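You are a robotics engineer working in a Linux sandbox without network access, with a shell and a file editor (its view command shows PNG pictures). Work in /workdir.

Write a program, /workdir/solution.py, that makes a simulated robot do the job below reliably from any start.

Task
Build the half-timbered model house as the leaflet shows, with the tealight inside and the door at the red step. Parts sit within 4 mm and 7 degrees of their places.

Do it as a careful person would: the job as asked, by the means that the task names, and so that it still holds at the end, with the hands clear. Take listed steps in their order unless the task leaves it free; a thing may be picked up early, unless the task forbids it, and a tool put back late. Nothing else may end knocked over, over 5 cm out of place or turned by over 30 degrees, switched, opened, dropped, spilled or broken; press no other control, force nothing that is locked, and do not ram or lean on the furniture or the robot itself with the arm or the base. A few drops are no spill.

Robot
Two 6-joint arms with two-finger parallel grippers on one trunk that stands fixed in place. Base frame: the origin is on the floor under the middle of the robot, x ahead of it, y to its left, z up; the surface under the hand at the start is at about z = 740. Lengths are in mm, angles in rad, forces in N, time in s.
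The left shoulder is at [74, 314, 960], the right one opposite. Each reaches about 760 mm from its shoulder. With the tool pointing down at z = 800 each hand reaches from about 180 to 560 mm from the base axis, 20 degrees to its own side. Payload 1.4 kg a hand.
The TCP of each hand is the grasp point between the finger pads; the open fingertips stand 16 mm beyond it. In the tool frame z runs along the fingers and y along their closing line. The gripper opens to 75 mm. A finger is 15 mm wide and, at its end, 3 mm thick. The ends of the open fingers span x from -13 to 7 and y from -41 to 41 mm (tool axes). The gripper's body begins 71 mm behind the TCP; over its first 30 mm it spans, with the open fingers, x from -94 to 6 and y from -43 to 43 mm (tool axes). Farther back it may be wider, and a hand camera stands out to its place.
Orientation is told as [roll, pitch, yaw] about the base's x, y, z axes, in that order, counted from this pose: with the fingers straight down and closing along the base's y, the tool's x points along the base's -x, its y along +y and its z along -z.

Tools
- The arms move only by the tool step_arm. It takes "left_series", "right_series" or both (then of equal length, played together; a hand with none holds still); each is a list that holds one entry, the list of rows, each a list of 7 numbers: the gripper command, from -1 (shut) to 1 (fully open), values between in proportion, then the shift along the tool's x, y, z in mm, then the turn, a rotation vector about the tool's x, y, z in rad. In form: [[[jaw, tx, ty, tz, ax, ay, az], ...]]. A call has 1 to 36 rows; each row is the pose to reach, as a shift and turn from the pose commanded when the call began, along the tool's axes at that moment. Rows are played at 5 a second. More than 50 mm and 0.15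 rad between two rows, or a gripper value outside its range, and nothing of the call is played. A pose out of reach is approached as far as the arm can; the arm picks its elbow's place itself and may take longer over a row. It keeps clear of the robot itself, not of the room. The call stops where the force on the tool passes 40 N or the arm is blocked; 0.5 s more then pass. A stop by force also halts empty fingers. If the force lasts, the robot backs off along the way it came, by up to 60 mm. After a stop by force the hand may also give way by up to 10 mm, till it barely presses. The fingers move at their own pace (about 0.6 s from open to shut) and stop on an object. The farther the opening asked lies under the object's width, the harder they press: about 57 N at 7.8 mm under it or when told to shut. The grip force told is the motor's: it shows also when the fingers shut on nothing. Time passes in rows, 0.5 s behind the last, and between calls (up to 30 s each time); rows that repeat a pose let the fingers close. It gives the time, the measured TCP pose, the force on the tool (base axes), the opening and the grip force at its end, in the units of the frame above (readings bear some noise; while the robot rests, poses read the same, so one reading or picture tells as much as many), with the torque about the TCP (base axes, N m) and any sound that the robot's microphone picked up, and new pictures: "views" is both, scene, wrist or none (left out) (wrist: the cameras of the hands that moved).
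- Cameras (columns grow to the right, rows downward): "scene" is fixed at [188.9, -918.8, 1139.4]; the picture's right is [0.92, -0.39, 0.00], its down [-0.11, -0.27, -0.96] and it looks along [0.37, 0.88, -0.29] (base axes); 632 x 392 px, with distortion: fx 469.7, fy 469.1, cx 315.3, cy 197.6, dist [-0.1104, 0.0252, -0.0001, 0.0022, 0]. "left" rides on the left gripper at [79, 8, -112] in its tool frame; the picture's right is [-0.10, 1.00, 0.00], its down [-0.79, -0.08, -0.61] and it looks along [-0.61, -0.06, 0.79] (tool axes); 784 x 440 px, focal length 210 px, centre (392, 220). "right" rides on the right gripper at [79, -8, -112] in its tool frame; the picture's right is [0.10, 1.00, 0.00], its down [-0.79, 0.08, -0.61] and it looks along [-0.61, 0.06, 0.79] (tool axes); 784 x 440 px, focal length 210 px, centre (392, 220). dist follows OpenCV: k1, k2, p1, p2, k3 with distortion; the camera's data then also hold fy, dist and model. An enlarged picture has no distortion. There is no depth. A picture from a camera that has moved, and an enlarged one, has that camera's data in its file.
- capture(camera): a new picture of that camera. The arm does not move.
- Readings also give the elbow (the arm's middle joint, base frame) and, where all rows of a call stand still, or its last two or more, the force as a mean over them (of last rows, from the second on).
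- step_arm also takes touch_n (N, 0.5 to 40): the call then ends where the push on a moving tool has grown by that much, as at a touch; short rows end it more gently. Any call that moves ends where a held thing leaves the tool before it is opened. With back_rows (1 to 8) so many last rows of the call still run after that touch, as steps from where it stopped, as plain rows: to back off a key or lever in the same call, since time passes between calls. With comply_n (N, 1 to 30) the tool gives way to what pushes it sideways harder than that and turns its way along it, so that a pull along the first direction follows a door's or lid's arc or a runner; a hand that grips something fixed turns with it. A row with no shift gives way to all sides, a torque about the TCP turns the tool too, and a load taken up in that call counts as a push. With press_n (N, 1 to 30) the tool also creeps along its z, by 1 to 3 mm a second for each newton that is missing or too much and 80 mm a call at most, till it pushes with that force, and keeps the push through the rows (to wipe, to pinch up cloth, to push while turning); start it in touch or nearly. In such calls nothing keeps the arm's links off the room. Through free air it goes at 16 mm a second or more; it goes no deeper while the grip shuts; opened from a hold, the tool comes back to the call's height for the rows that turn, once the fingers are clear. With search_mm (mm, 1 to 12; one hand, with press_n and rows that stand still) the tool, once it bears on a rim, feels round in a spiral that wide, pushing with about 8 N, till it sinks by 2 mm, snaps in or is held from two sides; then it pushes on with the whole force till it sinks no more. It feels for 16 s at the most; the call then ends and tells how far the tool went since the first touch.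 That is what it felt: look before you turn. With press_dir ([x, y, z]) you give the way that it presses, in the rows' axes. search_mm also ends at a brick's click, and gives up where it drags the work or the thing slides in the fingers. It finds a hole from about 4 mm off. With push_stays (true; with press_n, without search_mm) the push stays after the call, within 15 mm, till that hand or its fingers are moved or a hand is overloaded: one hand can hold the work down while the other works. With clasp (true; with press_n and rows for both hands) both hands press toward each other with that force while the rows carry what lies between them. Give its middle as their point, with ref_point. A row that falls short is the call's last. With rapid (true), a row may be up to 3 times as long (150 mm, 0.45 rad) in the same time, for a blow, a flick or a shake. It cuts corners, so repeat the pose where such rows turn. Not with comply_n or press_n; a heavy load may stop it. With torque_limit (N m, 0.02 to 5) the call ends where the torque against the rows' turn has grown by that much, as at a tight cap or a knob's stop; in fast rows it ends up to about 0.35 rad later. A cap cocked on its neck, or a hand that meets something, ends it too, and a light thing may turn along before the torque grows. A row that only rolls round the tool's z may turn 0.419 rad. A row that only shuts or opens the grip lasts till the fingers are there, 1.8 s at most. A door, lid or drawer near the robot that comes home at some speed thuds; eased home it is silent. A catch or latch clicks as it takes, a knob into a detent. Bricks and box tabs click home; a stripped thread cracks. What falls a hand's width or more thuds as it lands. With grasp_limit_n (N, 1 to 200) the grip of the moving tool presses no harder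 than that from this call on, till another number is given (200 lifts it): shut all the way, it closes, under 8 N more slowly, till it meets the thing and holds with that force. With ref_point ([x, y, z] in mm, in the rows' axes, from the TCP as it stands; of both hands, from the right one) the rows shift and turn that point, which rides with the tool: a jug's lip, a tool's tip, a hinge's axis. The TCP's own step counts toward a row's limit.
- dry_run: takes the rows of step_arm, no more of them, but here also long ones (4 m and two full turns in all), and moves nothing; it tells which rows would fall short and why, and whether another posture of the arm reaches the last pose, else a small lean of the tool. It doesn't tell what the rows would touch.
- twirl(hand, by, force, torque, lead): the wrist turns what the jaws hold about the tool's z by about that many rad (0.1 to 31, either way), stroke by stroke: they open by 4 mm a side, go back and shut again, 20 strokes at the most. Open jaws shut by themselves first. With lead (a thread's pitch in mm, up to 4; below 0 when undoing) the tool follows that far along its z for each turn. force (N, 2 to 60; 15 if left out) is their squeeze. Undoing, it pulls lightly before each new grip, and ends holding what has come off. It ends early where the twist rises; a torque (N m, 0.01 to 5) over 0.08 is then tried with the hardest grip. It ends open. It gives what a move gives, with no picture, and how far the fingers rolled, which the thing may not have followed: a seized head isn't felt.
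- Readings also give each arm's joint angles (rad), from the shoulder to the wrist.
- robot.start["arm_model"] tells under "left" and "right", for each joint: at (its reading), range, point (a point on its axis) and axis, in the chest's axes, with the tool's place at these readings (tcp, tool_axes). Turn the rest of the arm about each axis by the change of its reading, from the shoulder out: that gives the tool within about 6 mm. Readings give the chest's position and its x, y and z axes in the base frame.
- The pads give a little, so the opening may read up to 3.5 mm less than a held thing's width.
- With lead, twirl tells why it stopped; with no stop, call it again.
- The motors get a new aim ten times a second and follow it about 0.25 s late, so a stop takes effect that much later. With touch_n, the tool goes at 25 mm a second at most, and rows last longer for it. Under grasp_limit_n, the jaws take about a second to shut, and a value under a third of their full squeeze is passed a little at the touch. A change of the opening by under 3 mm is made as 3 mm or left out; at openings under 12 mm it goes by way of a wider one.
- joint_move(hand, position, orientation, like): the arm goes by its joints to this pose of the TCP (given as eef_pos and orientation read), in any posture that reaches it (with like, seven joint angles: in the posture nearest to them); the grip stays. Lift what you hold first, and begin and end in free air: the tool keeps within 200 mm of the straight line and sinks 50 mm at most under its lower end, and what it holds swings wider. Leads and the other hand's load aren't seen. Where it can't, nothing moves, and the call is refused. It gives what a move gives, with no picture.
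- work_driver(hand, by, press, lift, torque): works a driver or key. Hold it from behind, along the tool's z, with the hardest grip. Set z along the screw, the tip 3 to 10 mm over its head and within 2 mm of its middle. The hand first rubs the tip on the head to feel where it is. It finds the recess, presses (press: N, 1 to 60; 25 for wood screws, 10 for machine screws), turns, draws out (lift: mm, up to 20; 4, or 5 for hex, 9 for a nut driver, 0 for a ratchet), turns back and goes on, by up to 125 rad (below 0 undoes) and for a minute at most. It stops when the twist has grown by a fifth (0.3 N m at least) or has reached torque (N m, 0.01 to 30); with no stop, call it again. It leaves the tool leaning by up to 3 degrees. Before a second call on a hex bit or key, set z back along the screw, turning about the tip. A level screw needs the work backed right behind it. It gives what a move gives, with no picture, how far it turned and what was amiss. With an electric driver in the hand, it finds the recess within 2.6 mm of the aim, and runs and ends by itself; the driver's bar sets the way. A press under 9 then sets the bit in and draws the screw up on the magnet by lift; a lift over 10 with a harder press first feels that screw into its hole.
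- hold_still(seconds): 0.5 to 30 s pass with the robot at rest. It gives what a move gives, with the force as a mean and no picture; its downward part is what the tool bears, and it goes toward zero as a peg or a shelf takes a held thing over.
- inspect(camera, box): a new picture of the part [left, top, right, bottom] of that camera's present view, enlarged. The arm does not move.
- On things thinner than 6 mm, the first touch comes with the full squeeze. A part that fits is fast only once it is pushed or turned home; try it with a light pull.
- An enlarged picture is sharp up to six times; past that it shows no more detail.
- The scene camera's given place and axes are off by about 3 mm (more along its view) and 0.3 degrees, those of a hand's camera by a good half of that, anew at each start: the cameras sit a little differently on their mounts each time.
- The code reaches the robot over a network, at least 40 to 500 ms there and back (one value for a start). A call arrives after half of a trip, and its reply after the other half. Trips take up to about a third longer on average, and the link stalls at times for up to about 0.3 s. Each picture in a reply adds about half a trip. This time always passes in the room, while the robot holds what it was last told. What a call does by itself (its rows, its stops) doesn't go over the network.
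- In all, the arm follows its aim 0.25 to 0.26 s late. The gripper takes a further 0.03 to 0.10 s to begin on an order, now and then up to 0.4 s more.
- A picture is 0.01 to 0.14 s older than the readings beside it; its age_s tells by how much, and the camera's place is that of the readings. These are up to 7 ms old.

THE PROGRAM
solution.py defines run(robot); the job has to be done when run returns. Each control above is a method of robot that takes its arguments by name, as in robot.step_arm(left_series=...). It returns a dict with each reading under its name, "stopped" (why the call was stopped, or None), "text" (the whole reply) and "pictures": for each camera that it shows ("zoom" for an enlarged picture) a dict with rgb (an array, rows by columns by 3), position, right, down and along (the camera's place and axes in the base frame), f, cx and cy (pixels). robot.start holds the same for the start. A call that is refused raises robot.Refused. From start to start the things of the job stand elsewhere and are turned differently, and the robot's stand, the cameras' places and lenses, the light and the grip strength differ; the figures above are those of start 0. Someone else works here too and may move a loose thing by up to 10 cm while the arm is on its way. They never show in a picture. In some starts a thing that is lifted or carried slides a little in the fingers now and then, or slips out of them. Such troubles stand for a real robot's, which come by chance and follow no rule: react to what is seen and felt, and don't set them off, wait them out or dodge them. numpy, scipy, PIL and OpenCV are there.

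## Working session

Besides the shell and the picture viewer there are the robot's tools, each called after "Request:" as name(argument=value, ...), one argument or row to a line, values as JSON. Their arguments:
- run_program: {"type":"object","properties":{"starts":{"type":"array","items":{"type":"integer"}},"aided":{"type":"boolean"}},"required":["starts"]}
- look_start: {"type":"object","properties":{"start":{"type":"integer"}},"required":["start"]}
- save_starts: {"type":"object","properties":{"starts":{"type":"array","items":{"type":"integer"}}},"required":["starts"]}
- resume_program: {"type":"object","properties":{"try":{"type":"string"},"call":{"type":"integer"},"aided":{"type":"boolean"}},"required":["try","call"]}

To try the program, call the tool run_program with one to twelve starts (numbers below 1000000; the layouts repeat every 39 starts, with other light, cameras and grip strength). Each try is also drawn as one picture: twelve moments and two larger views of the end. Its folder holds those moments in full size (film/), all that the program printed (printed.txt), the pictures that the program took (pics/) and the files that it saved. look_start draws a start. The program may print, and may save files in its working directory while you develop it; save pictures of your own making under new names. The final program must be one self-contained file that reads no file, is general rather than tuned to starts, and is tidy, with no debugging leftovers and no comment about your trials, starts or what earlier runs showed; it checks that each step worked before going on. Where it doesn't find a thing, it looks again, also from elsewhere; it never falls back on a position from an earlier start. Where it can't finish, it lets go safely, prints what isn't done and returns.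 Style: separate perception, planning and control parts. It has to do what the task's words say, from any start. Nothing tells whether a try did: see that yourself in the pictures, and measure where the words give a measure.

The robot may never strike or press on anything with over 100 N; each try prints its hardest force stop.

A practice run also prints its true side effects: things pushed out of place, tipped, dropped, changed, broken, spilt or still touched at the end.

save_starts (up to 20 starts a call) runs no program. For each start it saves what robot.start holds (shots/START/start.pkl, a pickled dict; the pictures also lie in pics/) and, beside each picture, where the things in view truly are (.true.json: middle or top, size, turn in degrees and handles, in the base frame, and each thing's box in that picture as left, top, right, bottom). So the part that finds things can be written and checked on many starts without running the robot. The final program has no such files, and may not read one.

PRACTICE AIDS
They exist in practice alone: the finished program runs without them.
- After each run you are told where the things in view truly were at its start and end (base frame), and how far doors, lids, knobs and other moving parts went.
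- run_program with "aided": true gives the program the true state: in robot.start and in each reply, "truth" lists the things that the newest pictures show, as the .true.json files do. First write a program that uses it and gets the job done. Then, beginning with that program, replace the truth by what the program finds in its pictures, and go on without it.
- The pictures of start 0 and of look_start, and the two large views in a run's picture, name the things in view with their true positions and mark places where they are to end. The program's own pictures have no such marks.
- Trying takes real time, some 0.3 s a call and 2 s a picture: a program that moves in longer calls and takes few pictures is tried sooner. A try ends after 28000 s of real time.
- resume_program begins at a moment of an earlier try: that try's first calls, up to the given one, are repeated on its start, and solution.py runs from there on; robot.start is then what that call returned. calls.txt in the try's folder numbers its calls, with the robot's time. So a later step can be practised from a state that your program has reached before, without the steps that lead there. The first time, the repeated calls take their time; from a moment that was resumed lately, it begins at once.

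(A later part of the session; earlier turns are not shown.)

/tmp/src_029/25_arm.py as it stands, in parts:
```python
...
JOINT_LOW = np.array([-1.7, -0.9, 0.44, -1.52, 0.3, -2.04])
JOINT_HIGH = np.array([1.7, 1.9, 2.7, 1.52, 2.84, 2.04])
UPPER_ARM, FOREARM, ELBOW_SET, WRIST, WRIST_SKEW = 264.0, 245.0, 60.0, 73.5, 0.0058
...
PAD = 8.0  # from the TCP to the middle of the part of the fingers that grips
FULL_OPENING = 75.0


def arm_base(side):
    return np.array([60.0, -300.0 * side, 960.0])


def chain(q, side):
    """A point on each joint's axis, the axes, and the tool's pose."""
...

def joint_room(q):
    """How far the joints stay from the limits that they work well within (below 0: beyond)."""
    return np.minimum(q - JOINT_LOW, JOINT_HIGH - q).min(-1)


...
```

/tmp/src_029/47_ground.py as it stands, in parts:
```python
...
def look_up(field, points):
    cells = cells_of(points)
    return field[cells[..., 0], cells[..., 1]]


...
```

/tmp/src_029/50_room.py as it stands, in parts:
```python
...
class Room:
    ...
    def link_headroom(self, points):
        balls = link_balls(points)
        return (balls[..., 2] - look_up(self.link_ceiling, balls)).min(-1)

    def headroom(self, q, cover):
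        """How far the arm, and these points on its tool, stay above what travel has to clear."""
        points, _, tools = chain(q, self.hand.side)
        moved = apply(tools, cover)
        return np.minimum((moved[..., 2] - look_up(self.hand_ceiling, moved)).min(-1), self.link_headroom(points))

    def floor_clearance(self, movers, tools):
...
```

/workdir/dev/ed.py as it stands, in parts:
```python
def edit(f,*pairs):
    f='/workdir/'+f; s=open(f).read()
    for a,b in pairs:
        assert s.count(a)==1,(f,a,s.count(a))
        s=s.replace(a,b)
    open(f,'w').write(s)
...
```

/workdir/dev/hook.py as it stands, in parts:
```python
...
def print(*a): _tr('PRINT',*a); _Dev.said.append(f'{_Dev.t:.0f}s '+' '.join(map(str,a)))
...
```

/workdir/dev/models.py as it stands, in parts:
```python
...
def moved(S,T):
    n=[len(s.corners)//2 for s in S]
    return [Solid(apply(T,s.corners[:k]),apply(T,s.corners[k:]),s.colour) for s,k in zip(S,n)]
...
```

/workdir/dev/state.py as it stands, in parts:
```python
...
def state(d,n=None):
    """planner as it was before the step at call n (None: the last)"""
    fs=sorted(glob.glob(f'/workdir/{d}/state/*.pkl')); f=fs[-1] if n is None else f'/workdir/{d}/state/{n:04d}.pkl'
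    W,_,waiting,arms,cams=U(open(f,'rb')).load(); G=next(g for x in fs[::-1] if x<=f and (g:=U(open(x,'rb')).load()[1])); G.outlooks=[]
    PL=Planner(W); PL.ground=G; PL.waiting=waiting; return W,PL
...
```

```bash
cd /workdir && cat > /tmp/e1.py <<'EOF'
exec(open('/workdir/dev/ed.py').read())
edit('25_arm.py',('''def joint_room(q):
    """How far the joints stay from the limits that they work well within (below 0: beyond)."""
    return np.minimum(q - JOINT_LOW, JOINT_HIGH - q).min(-1)
''','''def wrist_room(q):
    """How far the wrist stays outside the zone over the shoulder, where the arm can't be steered."""
    upper, fore, wrist = np.moveaxis(np.cumsum(q[..., 1:4], -1), -1, 0)
    return 20 + UPPER_ARM * np.sin(upper) + FOREARM * np.sin(fore) - ELBOW_SET * np.cos(fore) + WRIST * np.sin(wrist) - DEAD_ZONE


def joint_room(q):
    """How far the joints stay from the limits that they work well within (below 0: beyond)."""
    return np.minimum(np.minimum(q - JOINT_LOW, JOINT_HIGH - q).min(-1), wrist_room(q) / 100)
'''),('''FULL_OPENING = 75.0
''','''FULL_OPENING = 75.0
DEAD_ZONE = 85.0
'''))
edit('50_room.py',('''        return np.minimum((moved[..., 2] - look_up(self.hand_ceiling, moved)).min(-1), self.link_headroom(points))
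''','''        return np.min([(moved[..., 2] - look_up(self.hand_ceiling, moved)).min(-1), self.link_headroom(points), wrist_room(q)], 0)
'''),('''        """How far the arm, and these points on its tool, stay above what travel has to clear."""''','''        """How far the arm, and these points on its tool, stay from what travel has to clear."""'''))
EOF
cat dev/ed.py; python3 /tmp/e1.py && ./build.sh dev/hook.py && cat > /tmp/c1.py <<'EOF'
exec(open('/workdir/dev/state.py').read())
rng=np.random.default_rng(0)
q=rng.uniform(JOINT_LOW,JOINT_HIGH,(2000,6))
for side in (1,-1):
    p=chain(q,side)[0][:,4]-arm_base(side)
    r=np.hypot(p[:,0],p[:,1]); print(np.abs(np.abs(wrist_room(q)+DEAD_ZONE)-r).max())
print(wrist_room(q[0]), joint_room(q[0]))
EOF
python3 /tmp/c1.py; sed -n 1,60p dev/snap.py
```

```text
def edit(f,*pairs):
    f='/workdir/'+f; s=open(f).read()
    for a,b in pairs:
        assert s.count(a)==1,(f,a,s.count(a))
        s=s.replace(a,b)
    open(f,'w').write(s)
def swap(f,start,end,new):
    """replaces from the line holding start up to (not including) the line holding end"""
    f='/workdir/'+f; s=open(f).read(); assert s.count(start)==1,(start,s.count(start)); i=s.rfind('\n',0,s.index(start))+1
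    j=len(s) if end is None else s.rfind('\n',0,s.index(end,i+len(start)))+1
    open(f,'w').write(s[:i]+new+s[j:])
exec(open('/workdir/dev/plan.py').read().split("def lean")[0])
def snap(run,n):
    n=min((int(f[-8:-4]) for f in glob.glob(f'/workdir/runs/{run}/snap/*.pkl')),key=lambda k:abs(k-n-.1))
    W,name,d,truth=U(open(f'/workdir/runs/{run}/snap/{n:04d}.pkl','rb')).load()
    d['rgb']=cv2.imdecode(d['rgb'],1); h=[h for h in W.hands if h.name==name][0]
    return W,h,View(Picture(d),h),truth
def wire(im,v,W,things=None,col=(0,255,255),sc=1):
    S=Sight(W); cam=v.hand.camera
    for t in things or W.things:
        e=Edges(v.picture,Group([(t.kind.shape,np.eye(4))]),inverse(cam.pose)@t.pose,S.bodies(cam,[t])+[(TABLE_TOP,inverse(cam.pose))],900)
        for p in e.pixels: cv2.circle(im,tuple(int(a) for a in np.rint(((p+.5)*sc-.5)*8)),4,col,-1,cv2.LINE_AA,3)
    return im
if __name__=='__main__':
    ims=[]; run=sys.argv[1]
    for a in sys.argv[2:]:
        raw=a.endswith('r'); n=int(a.rstrip('r')); W,h,v,tr=snap(run,n); im=show(v.picture)
        if not raw: wire(im,v,W)
        cv2.putText(im,f'{n}',(5,20),0,.7,(255,255,255),2); ims.append(im)
    tile(ims,2)Traceback (most recent call last):
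  File "/tmp/e1.py", line 2, in <module>
    edit('25_arm.py',('''def joint_room(q):
    ~~~~^^^^^^^^^^^^^^^^^^^^^^^^^^^^^^^^^^^
        """How far the joints stay from the limits that they work well within (below 0: beyond)."""
        ^^^^^^^^^^^^^^^^^^^^^^^^^^^^^^^^^^^^^^^^^^^^^^^^^^^^^^^^^^^^^^^^^^^^^^^^^^^^^^^^^^^^^^^^^^^
    ...<12 lines>...
    DEAD_ZONE = 85.0
    ^^^^^^^^^^^^^^^^
    '''))
    ^^^^^
  File "<string>", line 2, in edit
FileNotFoundError: [Errno 2] No such file or directory: '/workdir/25_arm.py'
python3.13: can't open file '/tmp/c1.py': [Errno 2] No such file or directory
```

```bash
cd /workdir && sed -i "s#edit('25_arm#edit('src/25_arm#; s#edit('50_room#edit('src/50_room#" /tmp/e1.py && python3 /tmp/e1.py && ./build.sh dev/hook.py; cat > /tmp/c1.py <<'EOF'
exec(open('/workdir/dev/state.py').read())
rng=np.random.default_rng(0)
q=rng.uniform(JOINT_LOW,JOINT_HIGH,(2000,6))
for side in (1,-1):
    p=chain(q,side)[0][:,4]-arm_base(side)
    r=np.hypot(p[:,0],p[:,1]); print(np.abs(np.abs(wrist_room(q)+DEAD_ZONE)-r).max())
print(wrist_room(q[0]), joint_room(q[0]))
EOF
python3 /tmp/c1.py; grep -E "SHOVE|TAKE|SET|PRINT|SEARCH|FOUND|STOPPED|DONE" runs/029_start207/trace.txt | cut -c1-150 | uniq -f2 | tail -40; cat src/40_world.py
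```

```text
0.4262990338806958
0.4262990338806958
-130.77184981625885 -1.3077184981625884
 846.1 c461 DONE door panel [1.1 0.5 0.2][-0.3 0.1 0.1]
 846.1 c461 TAKE timber frame right (441,-263,740 y0) cost 0.1 lean 0 slack 0 grip [0.0 0.0 11.5] cpu 130
 865.5 c469 SET timber frame (327,-22,842 y-101) cost 0.1 lean 1 
 890.2 c484 DONE timber frame [0.0 0.0 0.1][0.2 0.0 0.2]
 890.2 c484 TAKE gable right (359,-422,740 y-82) cost 0.1 lean 0 slack 0 grip [0.0 0.0 50.0] cpu 139
 906.5 c491 SET gable (310,-97,858 y-102) cost 0.2 lean 1 
 929.3 c505 DONE gable [0.2 0.2 0.1][0.0 -0.0 0.2]
 929.3 c505 TAKE gable right (599,-505,740 y37) cost 0.5 lean 30 slack 0 grip [0.0 0.0 50.0] cpu 148
 948.7 c515 SET gable (342,50,858 y78) cost 0.2 lean 30 
 973.0 c529 PRINT Setback: the gable isn't where it was.
 973.0 c529 SEARCH gable (311,-97,858 y-102)
1095.5 c557 FOUND gable (0,0,-5000 y0) up [0.0 0.0 1.0]
1095.5 c557 PRINT Setback: the gable isn't where it was.
1095.5 c557 SEARCH gable (0,0,-5000 y0)
1183.2 c579 FOUND gable (0,0,-5000 y0) up [0.0 0.0 1.0]
1183.2 c579 PRINT Setback: the gable isn't where it was.
1183.2 c579 SEARCH gable (0,0,-5000 y0)
1255.9 c602 FOUND gable (0,0,-5000 y0) up [0.0 0.0 1.0]
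1255.9 c602 PRINT Setback: the gable isn't where it was.
1255.9 c602 SEARCH gable (0,0,-5000 y0)
1339.8 c623 FOUND gable (0,0,-5000 y0) up [0.0 0.0 1.0]
1339.8 c623 PRINT Setback: the gable isn't where it was.
1339.8 c623 SEARCH gable (0,0,-5000 y0)
1423.2 c650 FOUND gable (0,0,-5000 y0) up [0.0 0.0 1.0]
1423.2 c650 PRINT Setback: the gable isn't where it was.
1423.2 c650 SEARCH gable (0,0,-5000 y0)
1514.9 c677 FOUND gable (0,0,-5000 y0) up [0.0 0.0 1.0]
1514.9 c677 PRINT Setback: the gable isn't where it was.
1514.9 c677 SEARCH gable (0,0,-5000 y0)
1595.5 c700 FOUND gable (0,0,-5000 y0) up [0.0 0.0 1.0]
1595.5 c700 PRINT Setback: the gable isn't where it was.
1595.5 c700 SEARCH gable (0,0,-5000 y0)
1694.9 c726 FOUND gable (0,0,-5000 y0) up [0.0 0.0 1.0]
1694.9 c726 PRINT Setback: the gable isn't where it was.
1694.9 c726 SEARCH gable (0,0,-5000 y0)
1793.1 c753 FOUND gable (0,0,-5000 y0) up [0.0 0.0 1.0]
1793.1 c753 PRINT Setback: the gable isn't where it was.
1793.1 c753 SEARCH gable (0,0,-5000 y0)
1885.7 c777 FOUND gable (0,0,-5000 y0) up [0.0 0.0 1.0]
1891.0 c778 PRINT Not built in: gable, ridge beam, roof half, roof half, chimney.
# ======================================================================
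# Perception: one Kalman filter over the arms' errors and the poses of all things
# ======================================================================

OFFSET_ERROR = np.array([1.5, 3.5, 4.0, 3.0, 2.0, 1.5]) * DEG  # of each joint's reading
FLEX_ERROR = np.array([0.0, 2.0, 2.0, 2.0, 2.0, 0.0]) * DEG  # under the hand's weight
PLAY_ERROR = np.array([0.2, 0.12, 0.12, 0.12, 0.25, 0.25]) * DEG
ON_TABLE = spread(150, 150, 0.3, 0.1 * DEG, 0.1 * DEG, 1.0)
FALLEN = spread(150, 150, 3.0, 6 * DEG, 6 * DEG, 1.0)


def stands_on_table(kind, place):
    return place[2, 2] > 0.999 and abs(place[2, 3] - TABLE_Z - kind.stand) < 2


def lying_doubt(kind, place):
    """The doubt about a thing that lies somewhere, in its own axes."""
    axes = adjoint(pose(kind.shape.middle, place[:3, :3].T))
    return axes @ (ON_TABLE if stands_on_table(kind, place) else FALLEN) @ axes.T


class Node:
    """A frame with an uncertain pose on its support: the room (None), a hand or a thing."""

    def __init__(self, support, place, slot):
        self.support, self.place, self.slot = support, place, slot

    @property
    def pose(self):
        return self.place if self.support is None else self.support.pose @ self.place

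    def jacobian(self, size):
        """How the filter's states move the frame, as twists in the base frame."""
        out = np.zeros((6, size)) if self.support is None else self.support.jacobian(size)
        out[:, self.slot] += adjoint(self.pose)
        return out

    def correct(self, change):
        self.place = self.place @ twist_pose(change[self.slot])


class Thing(Node):
    def __init__(self, kind, support, place, slot):
        super().__init__(support, place, slot)
        self.kind, self.seat = kind, None  # its goal, once it is built in
        self.futile = set()  # the shoves that hardly moved it
        self.haunts = []  # the seats that it was last taken from and bound for
        self.fumbles = 0  # the tries to set it down since it was taken

    @property
    def built(self):
        return self.seat is not None

    @property
    def known(self):
        return self.pose[2, 3] > 0


class Hand:
    """An arm's readings, and its offsets, flex and play, which lead from them to the truth."""

    def __init__(self, name, slot):
        self.name, self.side, self.slot = name, 1 if name == "right" else -1, slot
        self.errors = np.zeros(18)
        self.support = self.camera = self.tint = None
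        self.read_joints, self.opening = np.zeros(6), FULL_OPENING
        self.snags = []  # the tool's poses at which a step went wrong

    def loads(self, q):
        """The lever that the hand's weight has on each joint, in 300 mm."""
        points, axes, tool = chain(q, self.side)
        arms = apply(tool, (-44, 0, -110))[..., None, :] - points
        return (arms[..., 0] * axes[..., 1] - arms[..., 1] * axes[..., 0]) / 300

    def effects(self, q):
        """The joint errors that each state causes in this posture."""
        return np.hstack([np.eye(6), np.diag(self.loads(q)), np.eye(6)])

    def error_at(self, q):
        return self.errors[:6] + self.loads(q) * self.errors[6:12] + self.errors[12:]

    def reading_for(self, q):
        """What the joints read when they truly stand at these angles."""
        return q - self.error_at(q - self.error_at(q))

    def update(self):
        self.joints = self.read_joints + self.error_at(self.read_joints)
        self.pose = forward(self.joints, self.side)

    def jacobian(self, size):
        points, axes, _ = chain(self.joints, self.side)
        out = np.zeros((6, size))
        out[:, self.slot] = np.vstack([np.cross(points, axes).T, axes.T]) @ self.effects(self.read_joints)
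        return out

    def correct(self, change):
        self.errors = self.errors + change[self.slot]
        self.update()


class World:
    def __init__(self):
        self.covariance = np.zeros((0, 0))
        self.nodes, self.things, self.hands = [], [], []

    def new_slot(self, covariance):
        size = len(self.covariance)
        self.covariance = np.pad(self.covariance, (0, len(covariance)))
        self.covariance[size:, size:] = covariance
        return slice(size, size + len(covariance))

    def add_hand(self, name):
        hand = Hand(name, None)
        covariance = spread(OFFSET_ERROR, FLEX_ERROR, PLAY_ERROR)
        # The tool is turned by degrees, but displaced by some millimetres only.
        for q in (np.array([0.3, 0.4, 1.4, 1.3, 1.57, 0.0]), np.array([0.0, 0.9, 1.1, 0.7, 1.57, 0.0])):
            shift = tool_jacobian(q, hand.side)[:3] @ hand.effects(q)
            spreading = covariance @ shift.T
            covariance -= spreading @ np.linalg.solve(shift @ spreading + 7.0 ** 2 * np.eye(3), spreading.T)
        hand.slot = self.new_slot(covariance)
        self.nodes.append(hand)
        self.hands.append(hand)
        return hand

    def add_camera(self, support, place, covariance):
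        self.nodes.append(Node(support, place, self.new_slot(covariance)))
        return self.nodes[-1]

    def add_thing(self, kind, support, place, covariance):
        self.things.append(Thing(kind, support, place, self.new_slot(covariance)))
        self.nodes.append(self.things[-1])
        return self.things[-1]

    def take_readings(self, hand, joints, opening):
        """After a move, the play in the joints is in part a new one."""
        travel = np.abs(joints - hand.read_joints)
        if travel.max() > 1e-4:
            kept = np.exp(-travel / 0.5 - 0.15 * np.minimum(travel / 0.004, 1))
            play = np.arange(hand.slot.stop - 6, hand.slot.stop)
            self.covariance[play] *= kept[:, None]
            self.covariance[:, play] *= kept
            self.covariance[play, play] += (1 - kept ** 2) * PLAY_ERROR ** 2
            hand.errors[-6:] *= kept
        hand.read_joints, hand.opening = joints, opening
        hand.update()

    def relative_jacobian(self, node, other):
        """How the states move a frame against another, as twists in the frame itself."""
        size = len(self.covariance)
        return adjoint(inverse(node.pose)) @ (node.jacobian(size) - (0 if other is None else other.jacobian(size)))

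    def doubt(self, node, other):
        jacobian = self.relative_jacobian(node, other)
        return jacobian @ self.covariance @ jacobian.T

    def loosen(self, node, covariance):
        self.covariance[node.slot, node.slot] += covariance

    def reset(self, node, support, place, covariance):
        """Forgets what was known of a pose."""
        node.support, node.place = support, place
        self.covariance[node.slot] = self.covariance[:, node.slot] = 0
        self.loosen(node, covariance)

    def hand_over(self, node, support):
        """Lets a thing ride on another support from now on, where it is."""
        change = np.eye(len(self.covariance))
        change[node.slot] = self.relative_jacobian(node, support)
        node.place = node.pose if support is None else inverse(support.pose) @ node.pose
        node.support = support
        self.covariance = change @ self.covariance @ change.T

    def absorb(self, node, other, place, information, pull=None):
        """Takes in a measurement of a frame's pose in another frame."""
        pull = np.zeros(6) if pull is None else pull
        applied = np.zeros(len(self.covariance))
        for _ in range(4):
            jacobian = self.relative_jacobian(node, other)
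            believed = node.pose if other is None else inverse(other.pose) @ node.pose
            miss = pose_twist(inverse(believed) @ place) + jacobian @ applied
            spreading = self.covariance @ jacobian.T
            gain = spreading @ np.linalg.inv(np.eye(6) + information @ jacobian @ spreading)
            change = gain @ (information @ miss + pull) - applied
            for each in self.nodes:
                each.correct(change)
            applied += change
            if np.abs(jacobian @ change * [1, 1, 1, 100, 100, 100]).max() < 1.5:
                break
        self.covariance -= gain @ information @ spreading.T
        self.covariance = (self.covariance + self.covariance.T) / 2

    def absorb_fit(self, thing, camera, fit):
        self.absorb(thing, camera, fit.place, *fit.softened)

    def rest_on_table(self, thing):
        """Takes in that a thing touches the table, if its lowest corner seems to lie near it or under it."""
        up, corners = thing.pose[2, :3], thing.kind.hull.corners
        lowest = corners[(corners @ up).argmin()]
        height = apply(thing.pose, lowest)[2] - TABLE_Z
        if height < 6:
            row = np.r_[up, np.cross(lowest, up)] / 0.7
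            self.absorb(thing, None, shifted(thing.pose, -height * UP), np.outer(row, row))

    def odds_of_move(self, thing, camera, fit, leeway):
        """How much likelier a fit is if the thing has moved within some leeway, as a logarithm."""
        information, pull = fit.softened
        told = information @ pose_twist(inverse(thing.pose) @ camera.pose @ fit.place) + pull

        def evidence(doubt):
            gain = np.eye(6) + information @ doubt
            return (told @ doubt @ np.linalg.solve(gain, told) - np.log(np.linalg.det(gain))) / 2

        return evidence(self.doubt(thing, camera) + leeway) - evidence(self.doubt(thing, camera))

    def other(self, hand):
        return self.hands[1 - self.hands.index(hand)]

    def riders(self, support):
        return [thing for thing in self.things if thing.support is support]

    def carriers(self, kind):
        """The built parts on which a kind of part comes to rest."""
        return [thing for thing in self.things if thing.built and kind in CARRIERS and thing.kind is CARRIERS[kind][0]]

    def seat_pose(self, kind, goal):
        """Where a part's goal lies, given how the parts that carry it really stand."""
        carriers = self.carriers(kind) if goal.final else []
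        if not carriers:
            return goal.pose
        meant, found = (np.vstack([apply(place, CARRIERS[kind][1]) for place in places])[:, :2] @ (1, 1j)
                        for places in zip(*((each.seat.place, each.place) for each in carriers)))
        turn = np.angle(np.vdot(meant - meant.mean(), found - found.mean()))
        shift = found.mean() - np.exp(1j * turn) * meant.mean()
        return goal.support.pose @ flat_pose(shift.real, shift.imag, 0, turn) @ goal.place


def group_of(thing, riders):
    return Group([(thing.kind.shape, np.eye(4))] + [(rider.kind.shape, rider.place) for rider in riders])
```

```bash
cd /workdir && awk '$2 ~ /^c(49[1-9]|5[0-2][0-9]|530)$/' runs/029_start207/trace.txt | cut -c1-220 | tail -75; sed -n 491,530p runs/029_start207/calls.txt | cut -c1-120
```

```text
 953.4 c518     fit brick panel q0.70 n283 [0.1 1.2 -0.0][0.4 -1.0 0.4]  
 953.4 c518     fit brick panel q0.82 n106 [0.1 0.2 -0.1][-0.0 -0.1 -0.1]  
 953.4 c518     fit corner post q0.96 n12 [-0.2 0.1 0.0][-0.1 -0.1 -0.1]  
 953.4 c518     fit corner post q0.66 n227 [-0.6 -0.0 -0.1][0.1 -0.1 -0.1]  
 953.4 c518     fit corner post q0.39 n102 [1.2 -0.4 -0.0][-0.2 -0.5 -0.2]  
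 953.4 c518     fit corner post q0.00 n0 [0.0 -0.0 0.0][0.0 0.0 0.0]  
 953.4 c518     fit corner post q0.79 n135 [0.0 0.0 -0.0][0.0 -0.2 -0.1]  
 953.4 c518     fit corner post q0.00 n0 [-0.0 0.0 0.0][0.0 0.0 0.0]  
 953.4 c518     fit corner post q0.66 n191 [-0.0 -0.4 -0.3][-0.2 -0.1 0.0]  
 953.4 c518     fit wall post q0.00 n0 [0.0 0.0 0.0][0.0 0.0 0.0]  
 953.4 c518     fit wall post q0.85 n158 [0.4 -0.1 -0.1][0.2 0.0 0.6]  
 953.4 c518     fit wall post q0.66 n70 [1.4 -0.2 -0.2][0.1 0.4 0.1]  
 953.4 c518     fit wall post q0.00 n0 [0.0 0.0 0.0][0.0 0.0 0.0]  
 953.4 c518     fit timber frame q0.72 n528 [0.2 0.2 -0.2][0.2 0.1 -0.0]  
 953.4 c518     fit gable q0.90 n710 [0.4 0.5 -0.7][0.2 0.3 0.1]  
 953.4 c518     fit tealight q0.00 n17 [0.0 -0.0 -0.0][-0.0 0.0 0.0]  
 953.4 c518     fit tealight q0.00 n0 [0.0 0.0 0.0][0.0 0.0 0.0]  
 953.4 c518   work [-1.3 -5.5 27.1][-0.7 0.9 -0.1] seat [-0.3 0.1] sd [0.27 0.19 0.18 0.12 0.14 0.13]
 959.0 c519   settle miss [-0.5 0.9 1.1] [0.1 -0.1 0.1] sag [0.0 -0.1 0.3]
 959.0 c520   view right zoom 1.8
 959.0 c520     fit plinth q0.76 n224 [-0.2 1.0 0.1][0.1 0.2 0.0]  
 959.0 c520     fit plinth q0.76 n226 [-0.2 1.0 0.1][0.1 0.2 0.0] wide 
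 959.0 c520     fit timber frame q0.75 n641 [0.0 -0.1 0.1][0.0 0.1 -0.1]  
 959.0 c520     fit gable q0.79 n605 [-0.2 -0.0 -0.1][0.0 0.2 -0.1]  
 959.0 c520     fit gable q0.75 n621 [1.0 2.4 -4.1][2.2 -0.6 0.7] wide 
 959.0 c521   view left zoom 3.3
 959.0 c521     fit plinth q0.67 n216 [-0.9 -0.3 0.4][-0.0 -0.1 0.0]  
 959.0 c521     fit timber frame q0.77 n410 [-1.0 -0.2 0.5][-0.2 -0.2 0.1]  
 959.0 c521     fit gable q0.76 n728 [1.2 0.4 0.5][0.1 0.4 -0.8]  
 959.0 c521     fit gable q0.76 n726 [1.2 0.4 0.5][0.1 0.4 -0.8] wide 
 959.0 c521   work [0.6 1.3 17.2][0.0 0.1 -0.1] seat [-0.3 0.0] sd [0.20 0.16 0.16 0.10 0.10 0.10]
 964.8 c522   press 13 to 6.2 f0 [0.6 -1.0 4.7][-0.3 -0.1 0.1] aim [0.0 0.0] [0.0 0.0] w 7.3
 966.8 c523   press 6 to -0.3 f0.0 [1.0 -1.2 0.2][-0.3 -0.4 0.0] aim [0.0 0.0] [0.0 0.0] w 7.3
 968.9 c524   press 6 to -1.0 f0.7 [1.1 -1.0 0.2][-0.2 -0.5 0.4] aim [0.0 0.0] [0.0 0.0] w 7.3
 971.1 c526   jaw 26 -> 26.4 grip 0.1
 973.0 c527   glide miss [2.4 -0.2 -1.4] w 26.4
 973.0 c528   view right zoom 2.1
 973.0 c529   view left zoom 3.1
 973.0 c529     fit plinth q0.42 n354 [-2.0 -0.8 2.0][0.1 0.2 0.5]  
 973.0 c529     fit plinth q0.41 n359 [-1.8 -0.2 1.2][0.2 0.2 0.3] wide 
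 973.0 c529     fit plinth q0.94 n95 [-2.8 -0.1 0.9][0.1 0.5 0.2]  alone
 973.0 c529     fit plinth q0.91 n98 [-3.0 1.7 -0.2][-0.1 0.3 0.4] wide alone
 973.0 c529     fit plinth q0.54 n257 [-0.4 -0.1 0.1][-0.2 -0.0 -0.2]  
 973.0 c529     fit plinth q0.54 n257 [-0.5 -0.1 0.1][-0.2 -0.0 -0.2] wide 
 973.0 c529     fit gable q0.84 n826 [0.2 -0.5 0.3][0.1 -0.6 0.9]  
 973.0 c529     fit gable q0.72 n756 [1.1 -0.1 0.4][0.0 0.3 -0.1]  
 973.0 c529     fit gable q0.84 n826 [0.2 -0.5 0.3][0.1 -0.6 0.9]  
 973.0 c529     fit gable q0.84 n826 [0.3 -0.6 0.2][0.0 -0.6 1.0] wide 
 973.0 c529     fit gable q0.72 n754 [0.7 0.1 0.2][-0.1 0.6 -0.8]  
 973.0 c529     fit door panel q0.94 n187 [-0.8 0.2 0.2][-0.2 -0.3 -0.4]  
 973.0 c529     fit window panel q0.98 n187 [1.6 -0.4 0.9][0.3 0.2 1.3]  
 973.0 c529     fit plaster panel q0.95 n208 [-1.0 0.3 0.1][-0.4 -0.2 -0.3]  
 973.0 c529     fit plaster panel q0.14 n117 [0.1 0.5 0.1][0.5 0.5 -0.3]  
 973.0 c529     fit plaster panel q0.00 n0 [0.0 0.0 0.0][0.0 0.0 0.0]  
 973.0 c529     fit brick panel q0.00 n0 [-0.0 0.0 0.0][0.0 0.0 0.0]  
 973.0 c529     fit brick panel q0.68 n330 [0.4 1.2 0.0][0.3 -0.9 0.5]  
 973.0 c529     fit brick panel q0.10 n77 [-0.1 -0.2 0.2][0.0 -0.1 0.1]  
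 973.0 c529     fit brick panel q0.00 n0 [0.0 -0.0 0.0][0.0 0.0 0.0]  
 973.0 c529     fit corner post q0.79 n26 [0.2 0.2 -0.1][-0.0 0.1 0.0]  
 973.0 c529     fit corner post q0.66 n171 [-0.5 -0.3 -0.3][0.1 -0.1 0.2]  
 973.0 c529     fit corner post q0.18 n106 [-0.8 0.2 0.7][-0.2 -0.1 0.1]  
 973.0 c529     fit corner post q0.00 n0 [-0.0 -0.0 0.0][0.0 0.0 0.0]  
 973.0 c529     fit corner post q0.31 n38 [2.1 0.5 -0.5][-0.4 0.4 0.3]  
 973.0 c529     fit corner post q0.77 n110 [0.6 -0.1 0.0][0.0 -0.4 -0.4]  
 973.0 c529     fit corner post q0.00 n0 [0.0 0.0 0.0][0.0 0.0 0.0]  
 973.0 c529     fit corner post q0.68 n192 [0.2 -0.3 -0.3][-0.2 -0.0 0.0]  
 973.0 c529     fit wall post q0.83 n101 [0.6 -0.2 -0.3][0.2 0.3 0.2]  
 973.0 c529     fit wall post q0.12 n40 [1.8 -1.4 0.3][-0.0 0.3 -0.0]  
 973.0 c529     fit wall post q0.00 n0 [0.0 0.0 0.0][0.0 0.0 0.0]  
 973.0 c529     fit timber frame q0.52 n545 [0.6 -1.1 0.1][0.1 -0.1 -0.4]  
 973.0 c529     fit gable q0.16 n753 [0.4 0.5 2.2][0.6 -0.8 0.1]  
 973.0 c529     fit gable q0.14 n493 [0.5 1.5 0.3][0.4 -0.0 0.2]  
 973.0 c529 PRINT Setback: the gable isn't where it was.
 973.0 c529 SEARCH gable (311,-97,858 y-102)
 973.0 c530   view left zoom 3.7
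491 906.5 s step_arm
492 909.8 s step_arm
493 909.9 s inspect
494 911.2 s inspect
495 915.9 s step_arm
496 916.0 s inspect
497 917.1 s inspect
498 921.1 s step_arm
499 923.2 s step_arm
500 925.2 s step_arm
501 926.2 s step_arm
502 927.5 s step_arm
503 929.3 s step_arm
504 929.4 s inspect
505 929.6 s inspect
506 937.0 s step_arm
507 938.2 s hold_still
508 938.3 s inspect
509 940.8 s step_arm
510 941.9 s hold_still
511 943.0 s hold_still
512 943.1 s inspect
513 945.8 s step_arm
514 947.0 s step_arm
515 948.7 s step_arm
516 953.4 s step_arm
517 953.5 s inspect
518 954.5 s inspect
519 959.0 s step_arm
520 959.2 s inspect
521 960.5 s inspect
522 964.8 s step_arm
523 966.8 s step_arm
524 968.9 s step_arm
525 969.9 s step_arm
526 971.1 s step_arm
527 973.0 s step_arm
528 973.1 s inspect
529 973.3 s inspect
530 976.8 s inspect
```

```bash
cd /workdir && cat src/70_skills.py
```

```text
# ======================================================================
# Control: shoving a thing, taking a part, and setting it into its place
# ======================================================================

GENTLE_GRIP, FULL_GRIP = 15, 200
DABS = 15
DAB_DEPTH = 3.8
MOST_TRIM = np.array([2.5, 2.5, 0.03])


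class Insertion:
    """Lowers a held part into its seat, dabbing until it finds the way in."""

    def __init__(self, crew, hand, thing, goal):
        self.world, self.arm, self.thing, self.goal = crew.world, crew.arms[hand], thing, goal
        self.way_in = np.r_[ENTRY_SHIFTS.get(thing.kind, (0, 0)), 0.0] if goal.final else np.zeros(3)
        self.aside, self.trim = self.way_in, np.zeros(3)  # in x, y and yaw: where it aims, and what the arm needs on top
        self.lag = 2.3  # so far the part stays over its command on the way down
        self.misses, self.jams, self.rng = 0, 0, crew.rng

    @property
    def offset(self):
        return inverse(self.world.seat_pose(self.thing.kind, self.goal)) @ self.thing.pose

    @property
    def height(self):
        return self.offset[2, 3]

    @property
    def foot(self):
        return apply(self.thing.place, (0, 0, self.thing.kind.hull.low[2]))

    def tool_at(self, height):
        x, y, yaw = self.aside + self.trim
        return self.world.seat_pose(self.thing.kind, self.goal) @ flat_pose(x, y, height, yaw) @ inverse(self.thing.place)

    def hover(self, height, **options):
        self.arm.settle(self.tool_at(height), self.foot, **options)

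    def lower(self, heights, force=0.0):
        forces = np.outer(np.linspace(0, force, len(heights)), -self.goal.pose[:3, 2])
        self.arm.press([self.tool_at(height - self.lag) for height in heights], forces, self.foot)
        self.world.loosen(self.thing, between_pads(self.thing, 0.3, 0.4 * DEG))
        for touched in self.world.carriers(self.thing.kind):
            self.world.loosen(touched, spread(0.15, 0.15, 0, 0.15 * DEG, 0.15 * DEG, 0.1 * DEG))
        self.world.loosen(self.goal.support, sliding(self.goal.support, 0.2, 0.1 * DEG))

    @property
    def leniency(self):
        """A shallow seat can't be told from its rim for sure, so each miss makes the bounds wider."""
        return min(0.3 * self.misses, 1.5) * (self.goal.depth < 5)

    def is_past(self, rim):
        return self.height < rim - 1.3 + self.leniency

    def is_astray(self):
        return abs(self.offset[0, 3]) > SIDE_PLAY.get(self.thing.kind, np.inf)

    def aim_anew(self):
        self.misses += 1
        self.trim *= self.misses % 5 > 0
        self.aside = self.way_in + self.rng.uniform(-1, 1, 3) * (1, 1, 0.008) * min(0.3 * (self.misses - 1), 1.6)

    def learn_from_miss(self, rim):
        """Makes up for how the arm strayed in a dab that met the rim, and aims a little elsewhere."""
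        miss = np.r_[self.offset[:2, 3], yaw_of(self.offset)] - self.aside
        self.trim = np.clip(self.trim - 0.4 * np.clip(miss, -MOST_TRIM, MOST_TRIM), -MOST_TRIM, MOST_TRIM)
        self.lag = min(self.lag + 0.7 * max(self.height - rim - 0.8, 0), 5.5)
        self.aim_anew()

    def dab(self, rim):
        """Comes down lightly on a rim; tells whether the part went past it."""
        top, bottom = np.clip(self.height, rim, rim + 2) + 3 + self.lag, max(rim - DAB_DEPTH, -1.0)
        self.lower(np.r_[top, top, top, np.linspace(top, bottom, 9)[1:], bottom, bottom])
        return self.is_past(rim)

    def sink(self):
        """Follows the guides down; tells whether the part is near enough home to be let go."""
        stride, force = 5.0, 0.0
        while self.height > 1.5 and force < 4 and not self.is_astray():
            before = self.height
            self.lower(np.linspace(before, max(before - stride, -1.0), 7)[1:], force)
            if self.height < before - min(0.3 * stride, 0.5 * before):
                stride = 16.0
            elif self.height > self.goal.depth - 3 and force >= 1.5 * self.jams:
                self.jams += 1
                break
            else:
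                stride, force = 5.0, force + 1.5
        if self.height > min(0.35 * self.goal.depth + 0.6, 7) + self.leniency or self.is_astray():
            return False
        self.aside = self.aside - 1.2 * self.way_in
        self.lower(np.linspace(self.height, -1.0, 6), 0.7)
        return True


class Builder:
    def __init__(self, crew, lookout):
        self.crew, self.lookout, self.world, self.arms = crew, lookout, crew.world, crew.arms
        self.gripped = 0.0  # the opening at which the fingers last met a part

    def check_place(self, hand, thing, must_show):
        before = thing.pose
        there = self.lookout.locate(hand, thing)
        if there is False or must_show and not there:
            raise Missing(base_of(thing))
        distance, angle = offset_between(thing.kind, thing.pose, before)
        if distance > 14 or angle > 10 * DEG:
            raise Trouble(f"the {base_of(thing).kind.name} stands elsewhere now")

    def reach_for(self, hand, thing, station, approach):
        """Brings the tool to a pose that is given in a thing's frame."""
        arm, way = self.arms[hand], approach.corners[-1]
        if thing.support not in self.world.hands:
            self.crew.make_way_for(hand)
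        self.crew.go_to(hand, joints_for(shifted(thing.pose @ station, way), hand.side), approach.opening)
        self.check_place(hand, thing, True)
        above = shifted(thing.pose @ station, way)
        with self.crew.way_out(hand, above):
            arm.glide(above, shifted(thing.pose @ station, unit(way) * 6))
            self.check_place(hand, thing, False)
            arm.settle(thing.pose @ station, within=2.0, tries=2)

    def shove(self, shove):
        """Pushes a thing over the table with the shut fingers, and looks where it has got to."""
        hand, thing, arm = shove.hand, shove.thing, self.arms[shove.hand]
        self.reach_for(hand, thing, shifted(shove.tools[0], 5 * UP), shove.approach)
        first = thing.pose
        tools = first @ shove.tools
        with contextlib.suppress(Trouble):
            if shove.drags:
                arm.drag(tools, shove.tip)
            else:
                arm.push(tools, shove.tip, 0.6 * thing.kind.weight, min(0.6 * thing.kind.weight, 1.5))
        arm.relax()
        start, end, tip = (apply(tool, shove.tip) for tool in (tools[0], tools[-1], hand.pose))
        share = np.clip((tip - start) @ (end - start) / ((end - start) @ (end - start)), 0, 1.3)
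        self.world.reset(thing, None, first @ blend(np.eye(4), shove.path[-1], share), sliding(thing, 4, 4 * DEG, 0.3))
        apart = shifted(hand.pose, 6 * UP if shove.drags else 3 * UP + SHOVE_GAP * unit((tools[-2] - tools[-1])[:3, 3]))
        arm.glide(apart, shifted(apart, shove.retreat.corners[-1]))
        if not self.lookout.locate(hand, thing, (12, 14 * DEG)):
            self.lookout.search(thing)
        if gap(thing.pose, first)[0] < 0.2 * gap(shove.path[-1], np.eye(4))[0]:
            thing.futile.add((hand, shove.contact))

    def grip(self, thing, taking):
        """Shuts the fingers on a part."""
        hand, arm = taking.hand, self.arms[taking.hand]
        self.reach_for(hand, thing, taking.station, taking.approach)
        arm.set_jaw(0, grasp_limit_n=GENTLE_GRIP if thing.kind is TEALIGHT else FULL_GRIP)
        if not max(taking.width - 5.5, 1.0) < hand.opening < taking.width + 3:
            arm.set_jaw(taking.approach.opening)
            arm.glide(shifted(hand.pose, taking.approach.corners[-1]))
            self.world.loosen(base_of(thing), sliding(base_of(thing), 4, 4 * DEG))
            raise Missing(thing)
        if isinstance(thing.support, Thing):
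            self.world.loosen(thing.support, sliding(thing.support, 1.0, 0.5 * DEG))
        self.world.hand_over(thing, hand)
        self.centre_in_hand(thing, taking)
        self.gripped = hand.opening

    def take(self, thing, taking):
        """Grips a part and lifts it into free air."""
        hand = taking.hand
        thing.haunts, thing.fumbles = [Goal(thing.support, thing.place, guided_depth(thing))] * (thing.support is not None), 0
        self.grip(thing, taking)
        lift = [shifted(hand.pose, corner) for corner in taking.lift.corners]
        with self.crew.way_out(hand, lift[-1]):
            self.arms[hand].glide(*lift)
        self.check_grip(hand)

    def pass_on(self, thing, handing):
        """Holds a part out for the other hand, and lets go once that has it."""
        giver, arm = thing.support, self.arms[thing.support]
        self.crew.go_to(giver, joints_for(handing.held_out, giver.side))
        self.check_grip(giver)
        self.grip(thing, handing)
        arm.set_jaw(handing.retreat.opening)
        arm.glide(shifted(giver.pose, handing.retreat.corners[-1]))

    def centre_in_hand(self, thing, taking):
        """The closing fingers have centred the part and set it square between them."""
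        slack = gap(taking.grip, taking.station)[1] > 1e-3
        if slack:
            thing.place = inverse(taking.grip) @ taking.station @ thing.place
        self.world.loosen(thing, between_pads(thing, 2.5 if slack else 0.7, (4 if slack else 1) * DEG, 5, 5 * DEG))
        information = np.linalg.inv(between_pads(thing, 300, 3, 0.3, 0.5 * DEG))
        self.world.absorb(thing, taking.hand, inverse(taking.grip), information)

    def has_grip(self, hand):
        return max(self.gripped - 5.0, 1.0) < hand.opening < self.gripped + 5.0

    def check_grip(self, hand):
        if not self.has_grip(hand):
            raise Trouble(f"the {self.crew.held(hand).kind.name} has left the fingers")

    def set_down(self, thing, setting):
        """Carries a held part to its goal and lets it go there."""
        hand, goal, arm = setting.hand, setting.goal, self.arms[setting.hand]
        thing.haunts, thing.fumbles = [goal] * (goal.support is not None) + thing.haunts[-1:], thing.fumbles + 1
        self.crew.make_way_for(hand)
        self.crew.go_to(hand, joints_for(shifted(goal.pose @ inverse(thing.place), setting.entry.corners[-1]), hand.side))
        self.check_grip(hand)
        if goal.support is not None:
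            self.crew.post_watcher(hand, thing, setting)
        self.lookout.sight_work(hand, thing, goal, False)
        if np.any(np.greater(gap(inverse(thing.place), setting.grip), (9, 7 * DEG))):
            raise Trouble(f"the {thing.kind.name} has shifted in the fingers")
        with self.crew.way_out(hand, *(shifted(goal.pose @ inverse(thing.place), corner) for corner in setting.entry.corners)):
            if goal.support is None:
                self.lay_down(hand, goal.pose @ inverse(thing.place))
            else:
                self.insert(hand, thing, goal, setting.entry)
        arm.relax()
        arm.set_jaw(setting.retreat.opening)
        self.world.hand_over(thing, goal.support)
        arm.glide(shifted(hand.pose, setting.retreat.corners[-1]))
        if goal.support is None:
            level = rot_z(yaw_of(thing.pose @ inverse(goal.pose))) @ goal.pose[:3, :3]
            self.world.reset(thing, None, pose((*thing.pose[:2, 3], goal.pose[2, 3]), level), sliding(thing, 2, 2 * DEG, 0.3))
        else:
            self.lookout.confirm(hand, thing, goal)

    def lay_down(self, hand, tool):
        self.arms[hand].settle(shifted(tool, 2 * ENTRY_GAP * UP), tries=1)
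        self.arms[hand].press(shifted(tool, np.outer(np.linspace(2, -3.3, 7), UP)), np.outer(np.linspace(0, 0.5, 7), -UP))

    def insert(self, hand, thing, goal, entry):
        insertion, rims = Insertion(self.crew, hand, thing, goal), [goal.depth]
        if goal.depth > 50 and np.hypot(*np.subtract(*entry.corners)[:2]) < 1:
            rims = [*PEG_TOPS, goal.depth]
        elif goal.depth > 50:
            self.arms[hand].settle(shifted(insertion.tool_at(0), entry.corners[-1]), insertion.foot, 1.5)
        insertion.hover(rims[0] + 2 * ENTRY_GAP, tries=1)
        missed = None
        for _ in range(DABS + len(rims)):
            self.lookout.sight_work(hand, thing, goal, True)
            self.check_grip(hand)
            if missed is not None:
                insertion.learn_from_miss(missed)
            rim = next((each for each in rims if not insertion.is_past(each)), goal.depth)
            missed = None if insertion.dab(rim) else rim
            if missed is None and rim == goal.depth:
                if insertion.sink():
                    return
                insertion.aim_anew()
                if insertion.height < rim - 6:
                    self.arms[hand].glide(insertion.tool_at(rim + ENTRY_GAP))
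        raise Trouble(f"the {thing.kind.name} doesn't go into its place")
```

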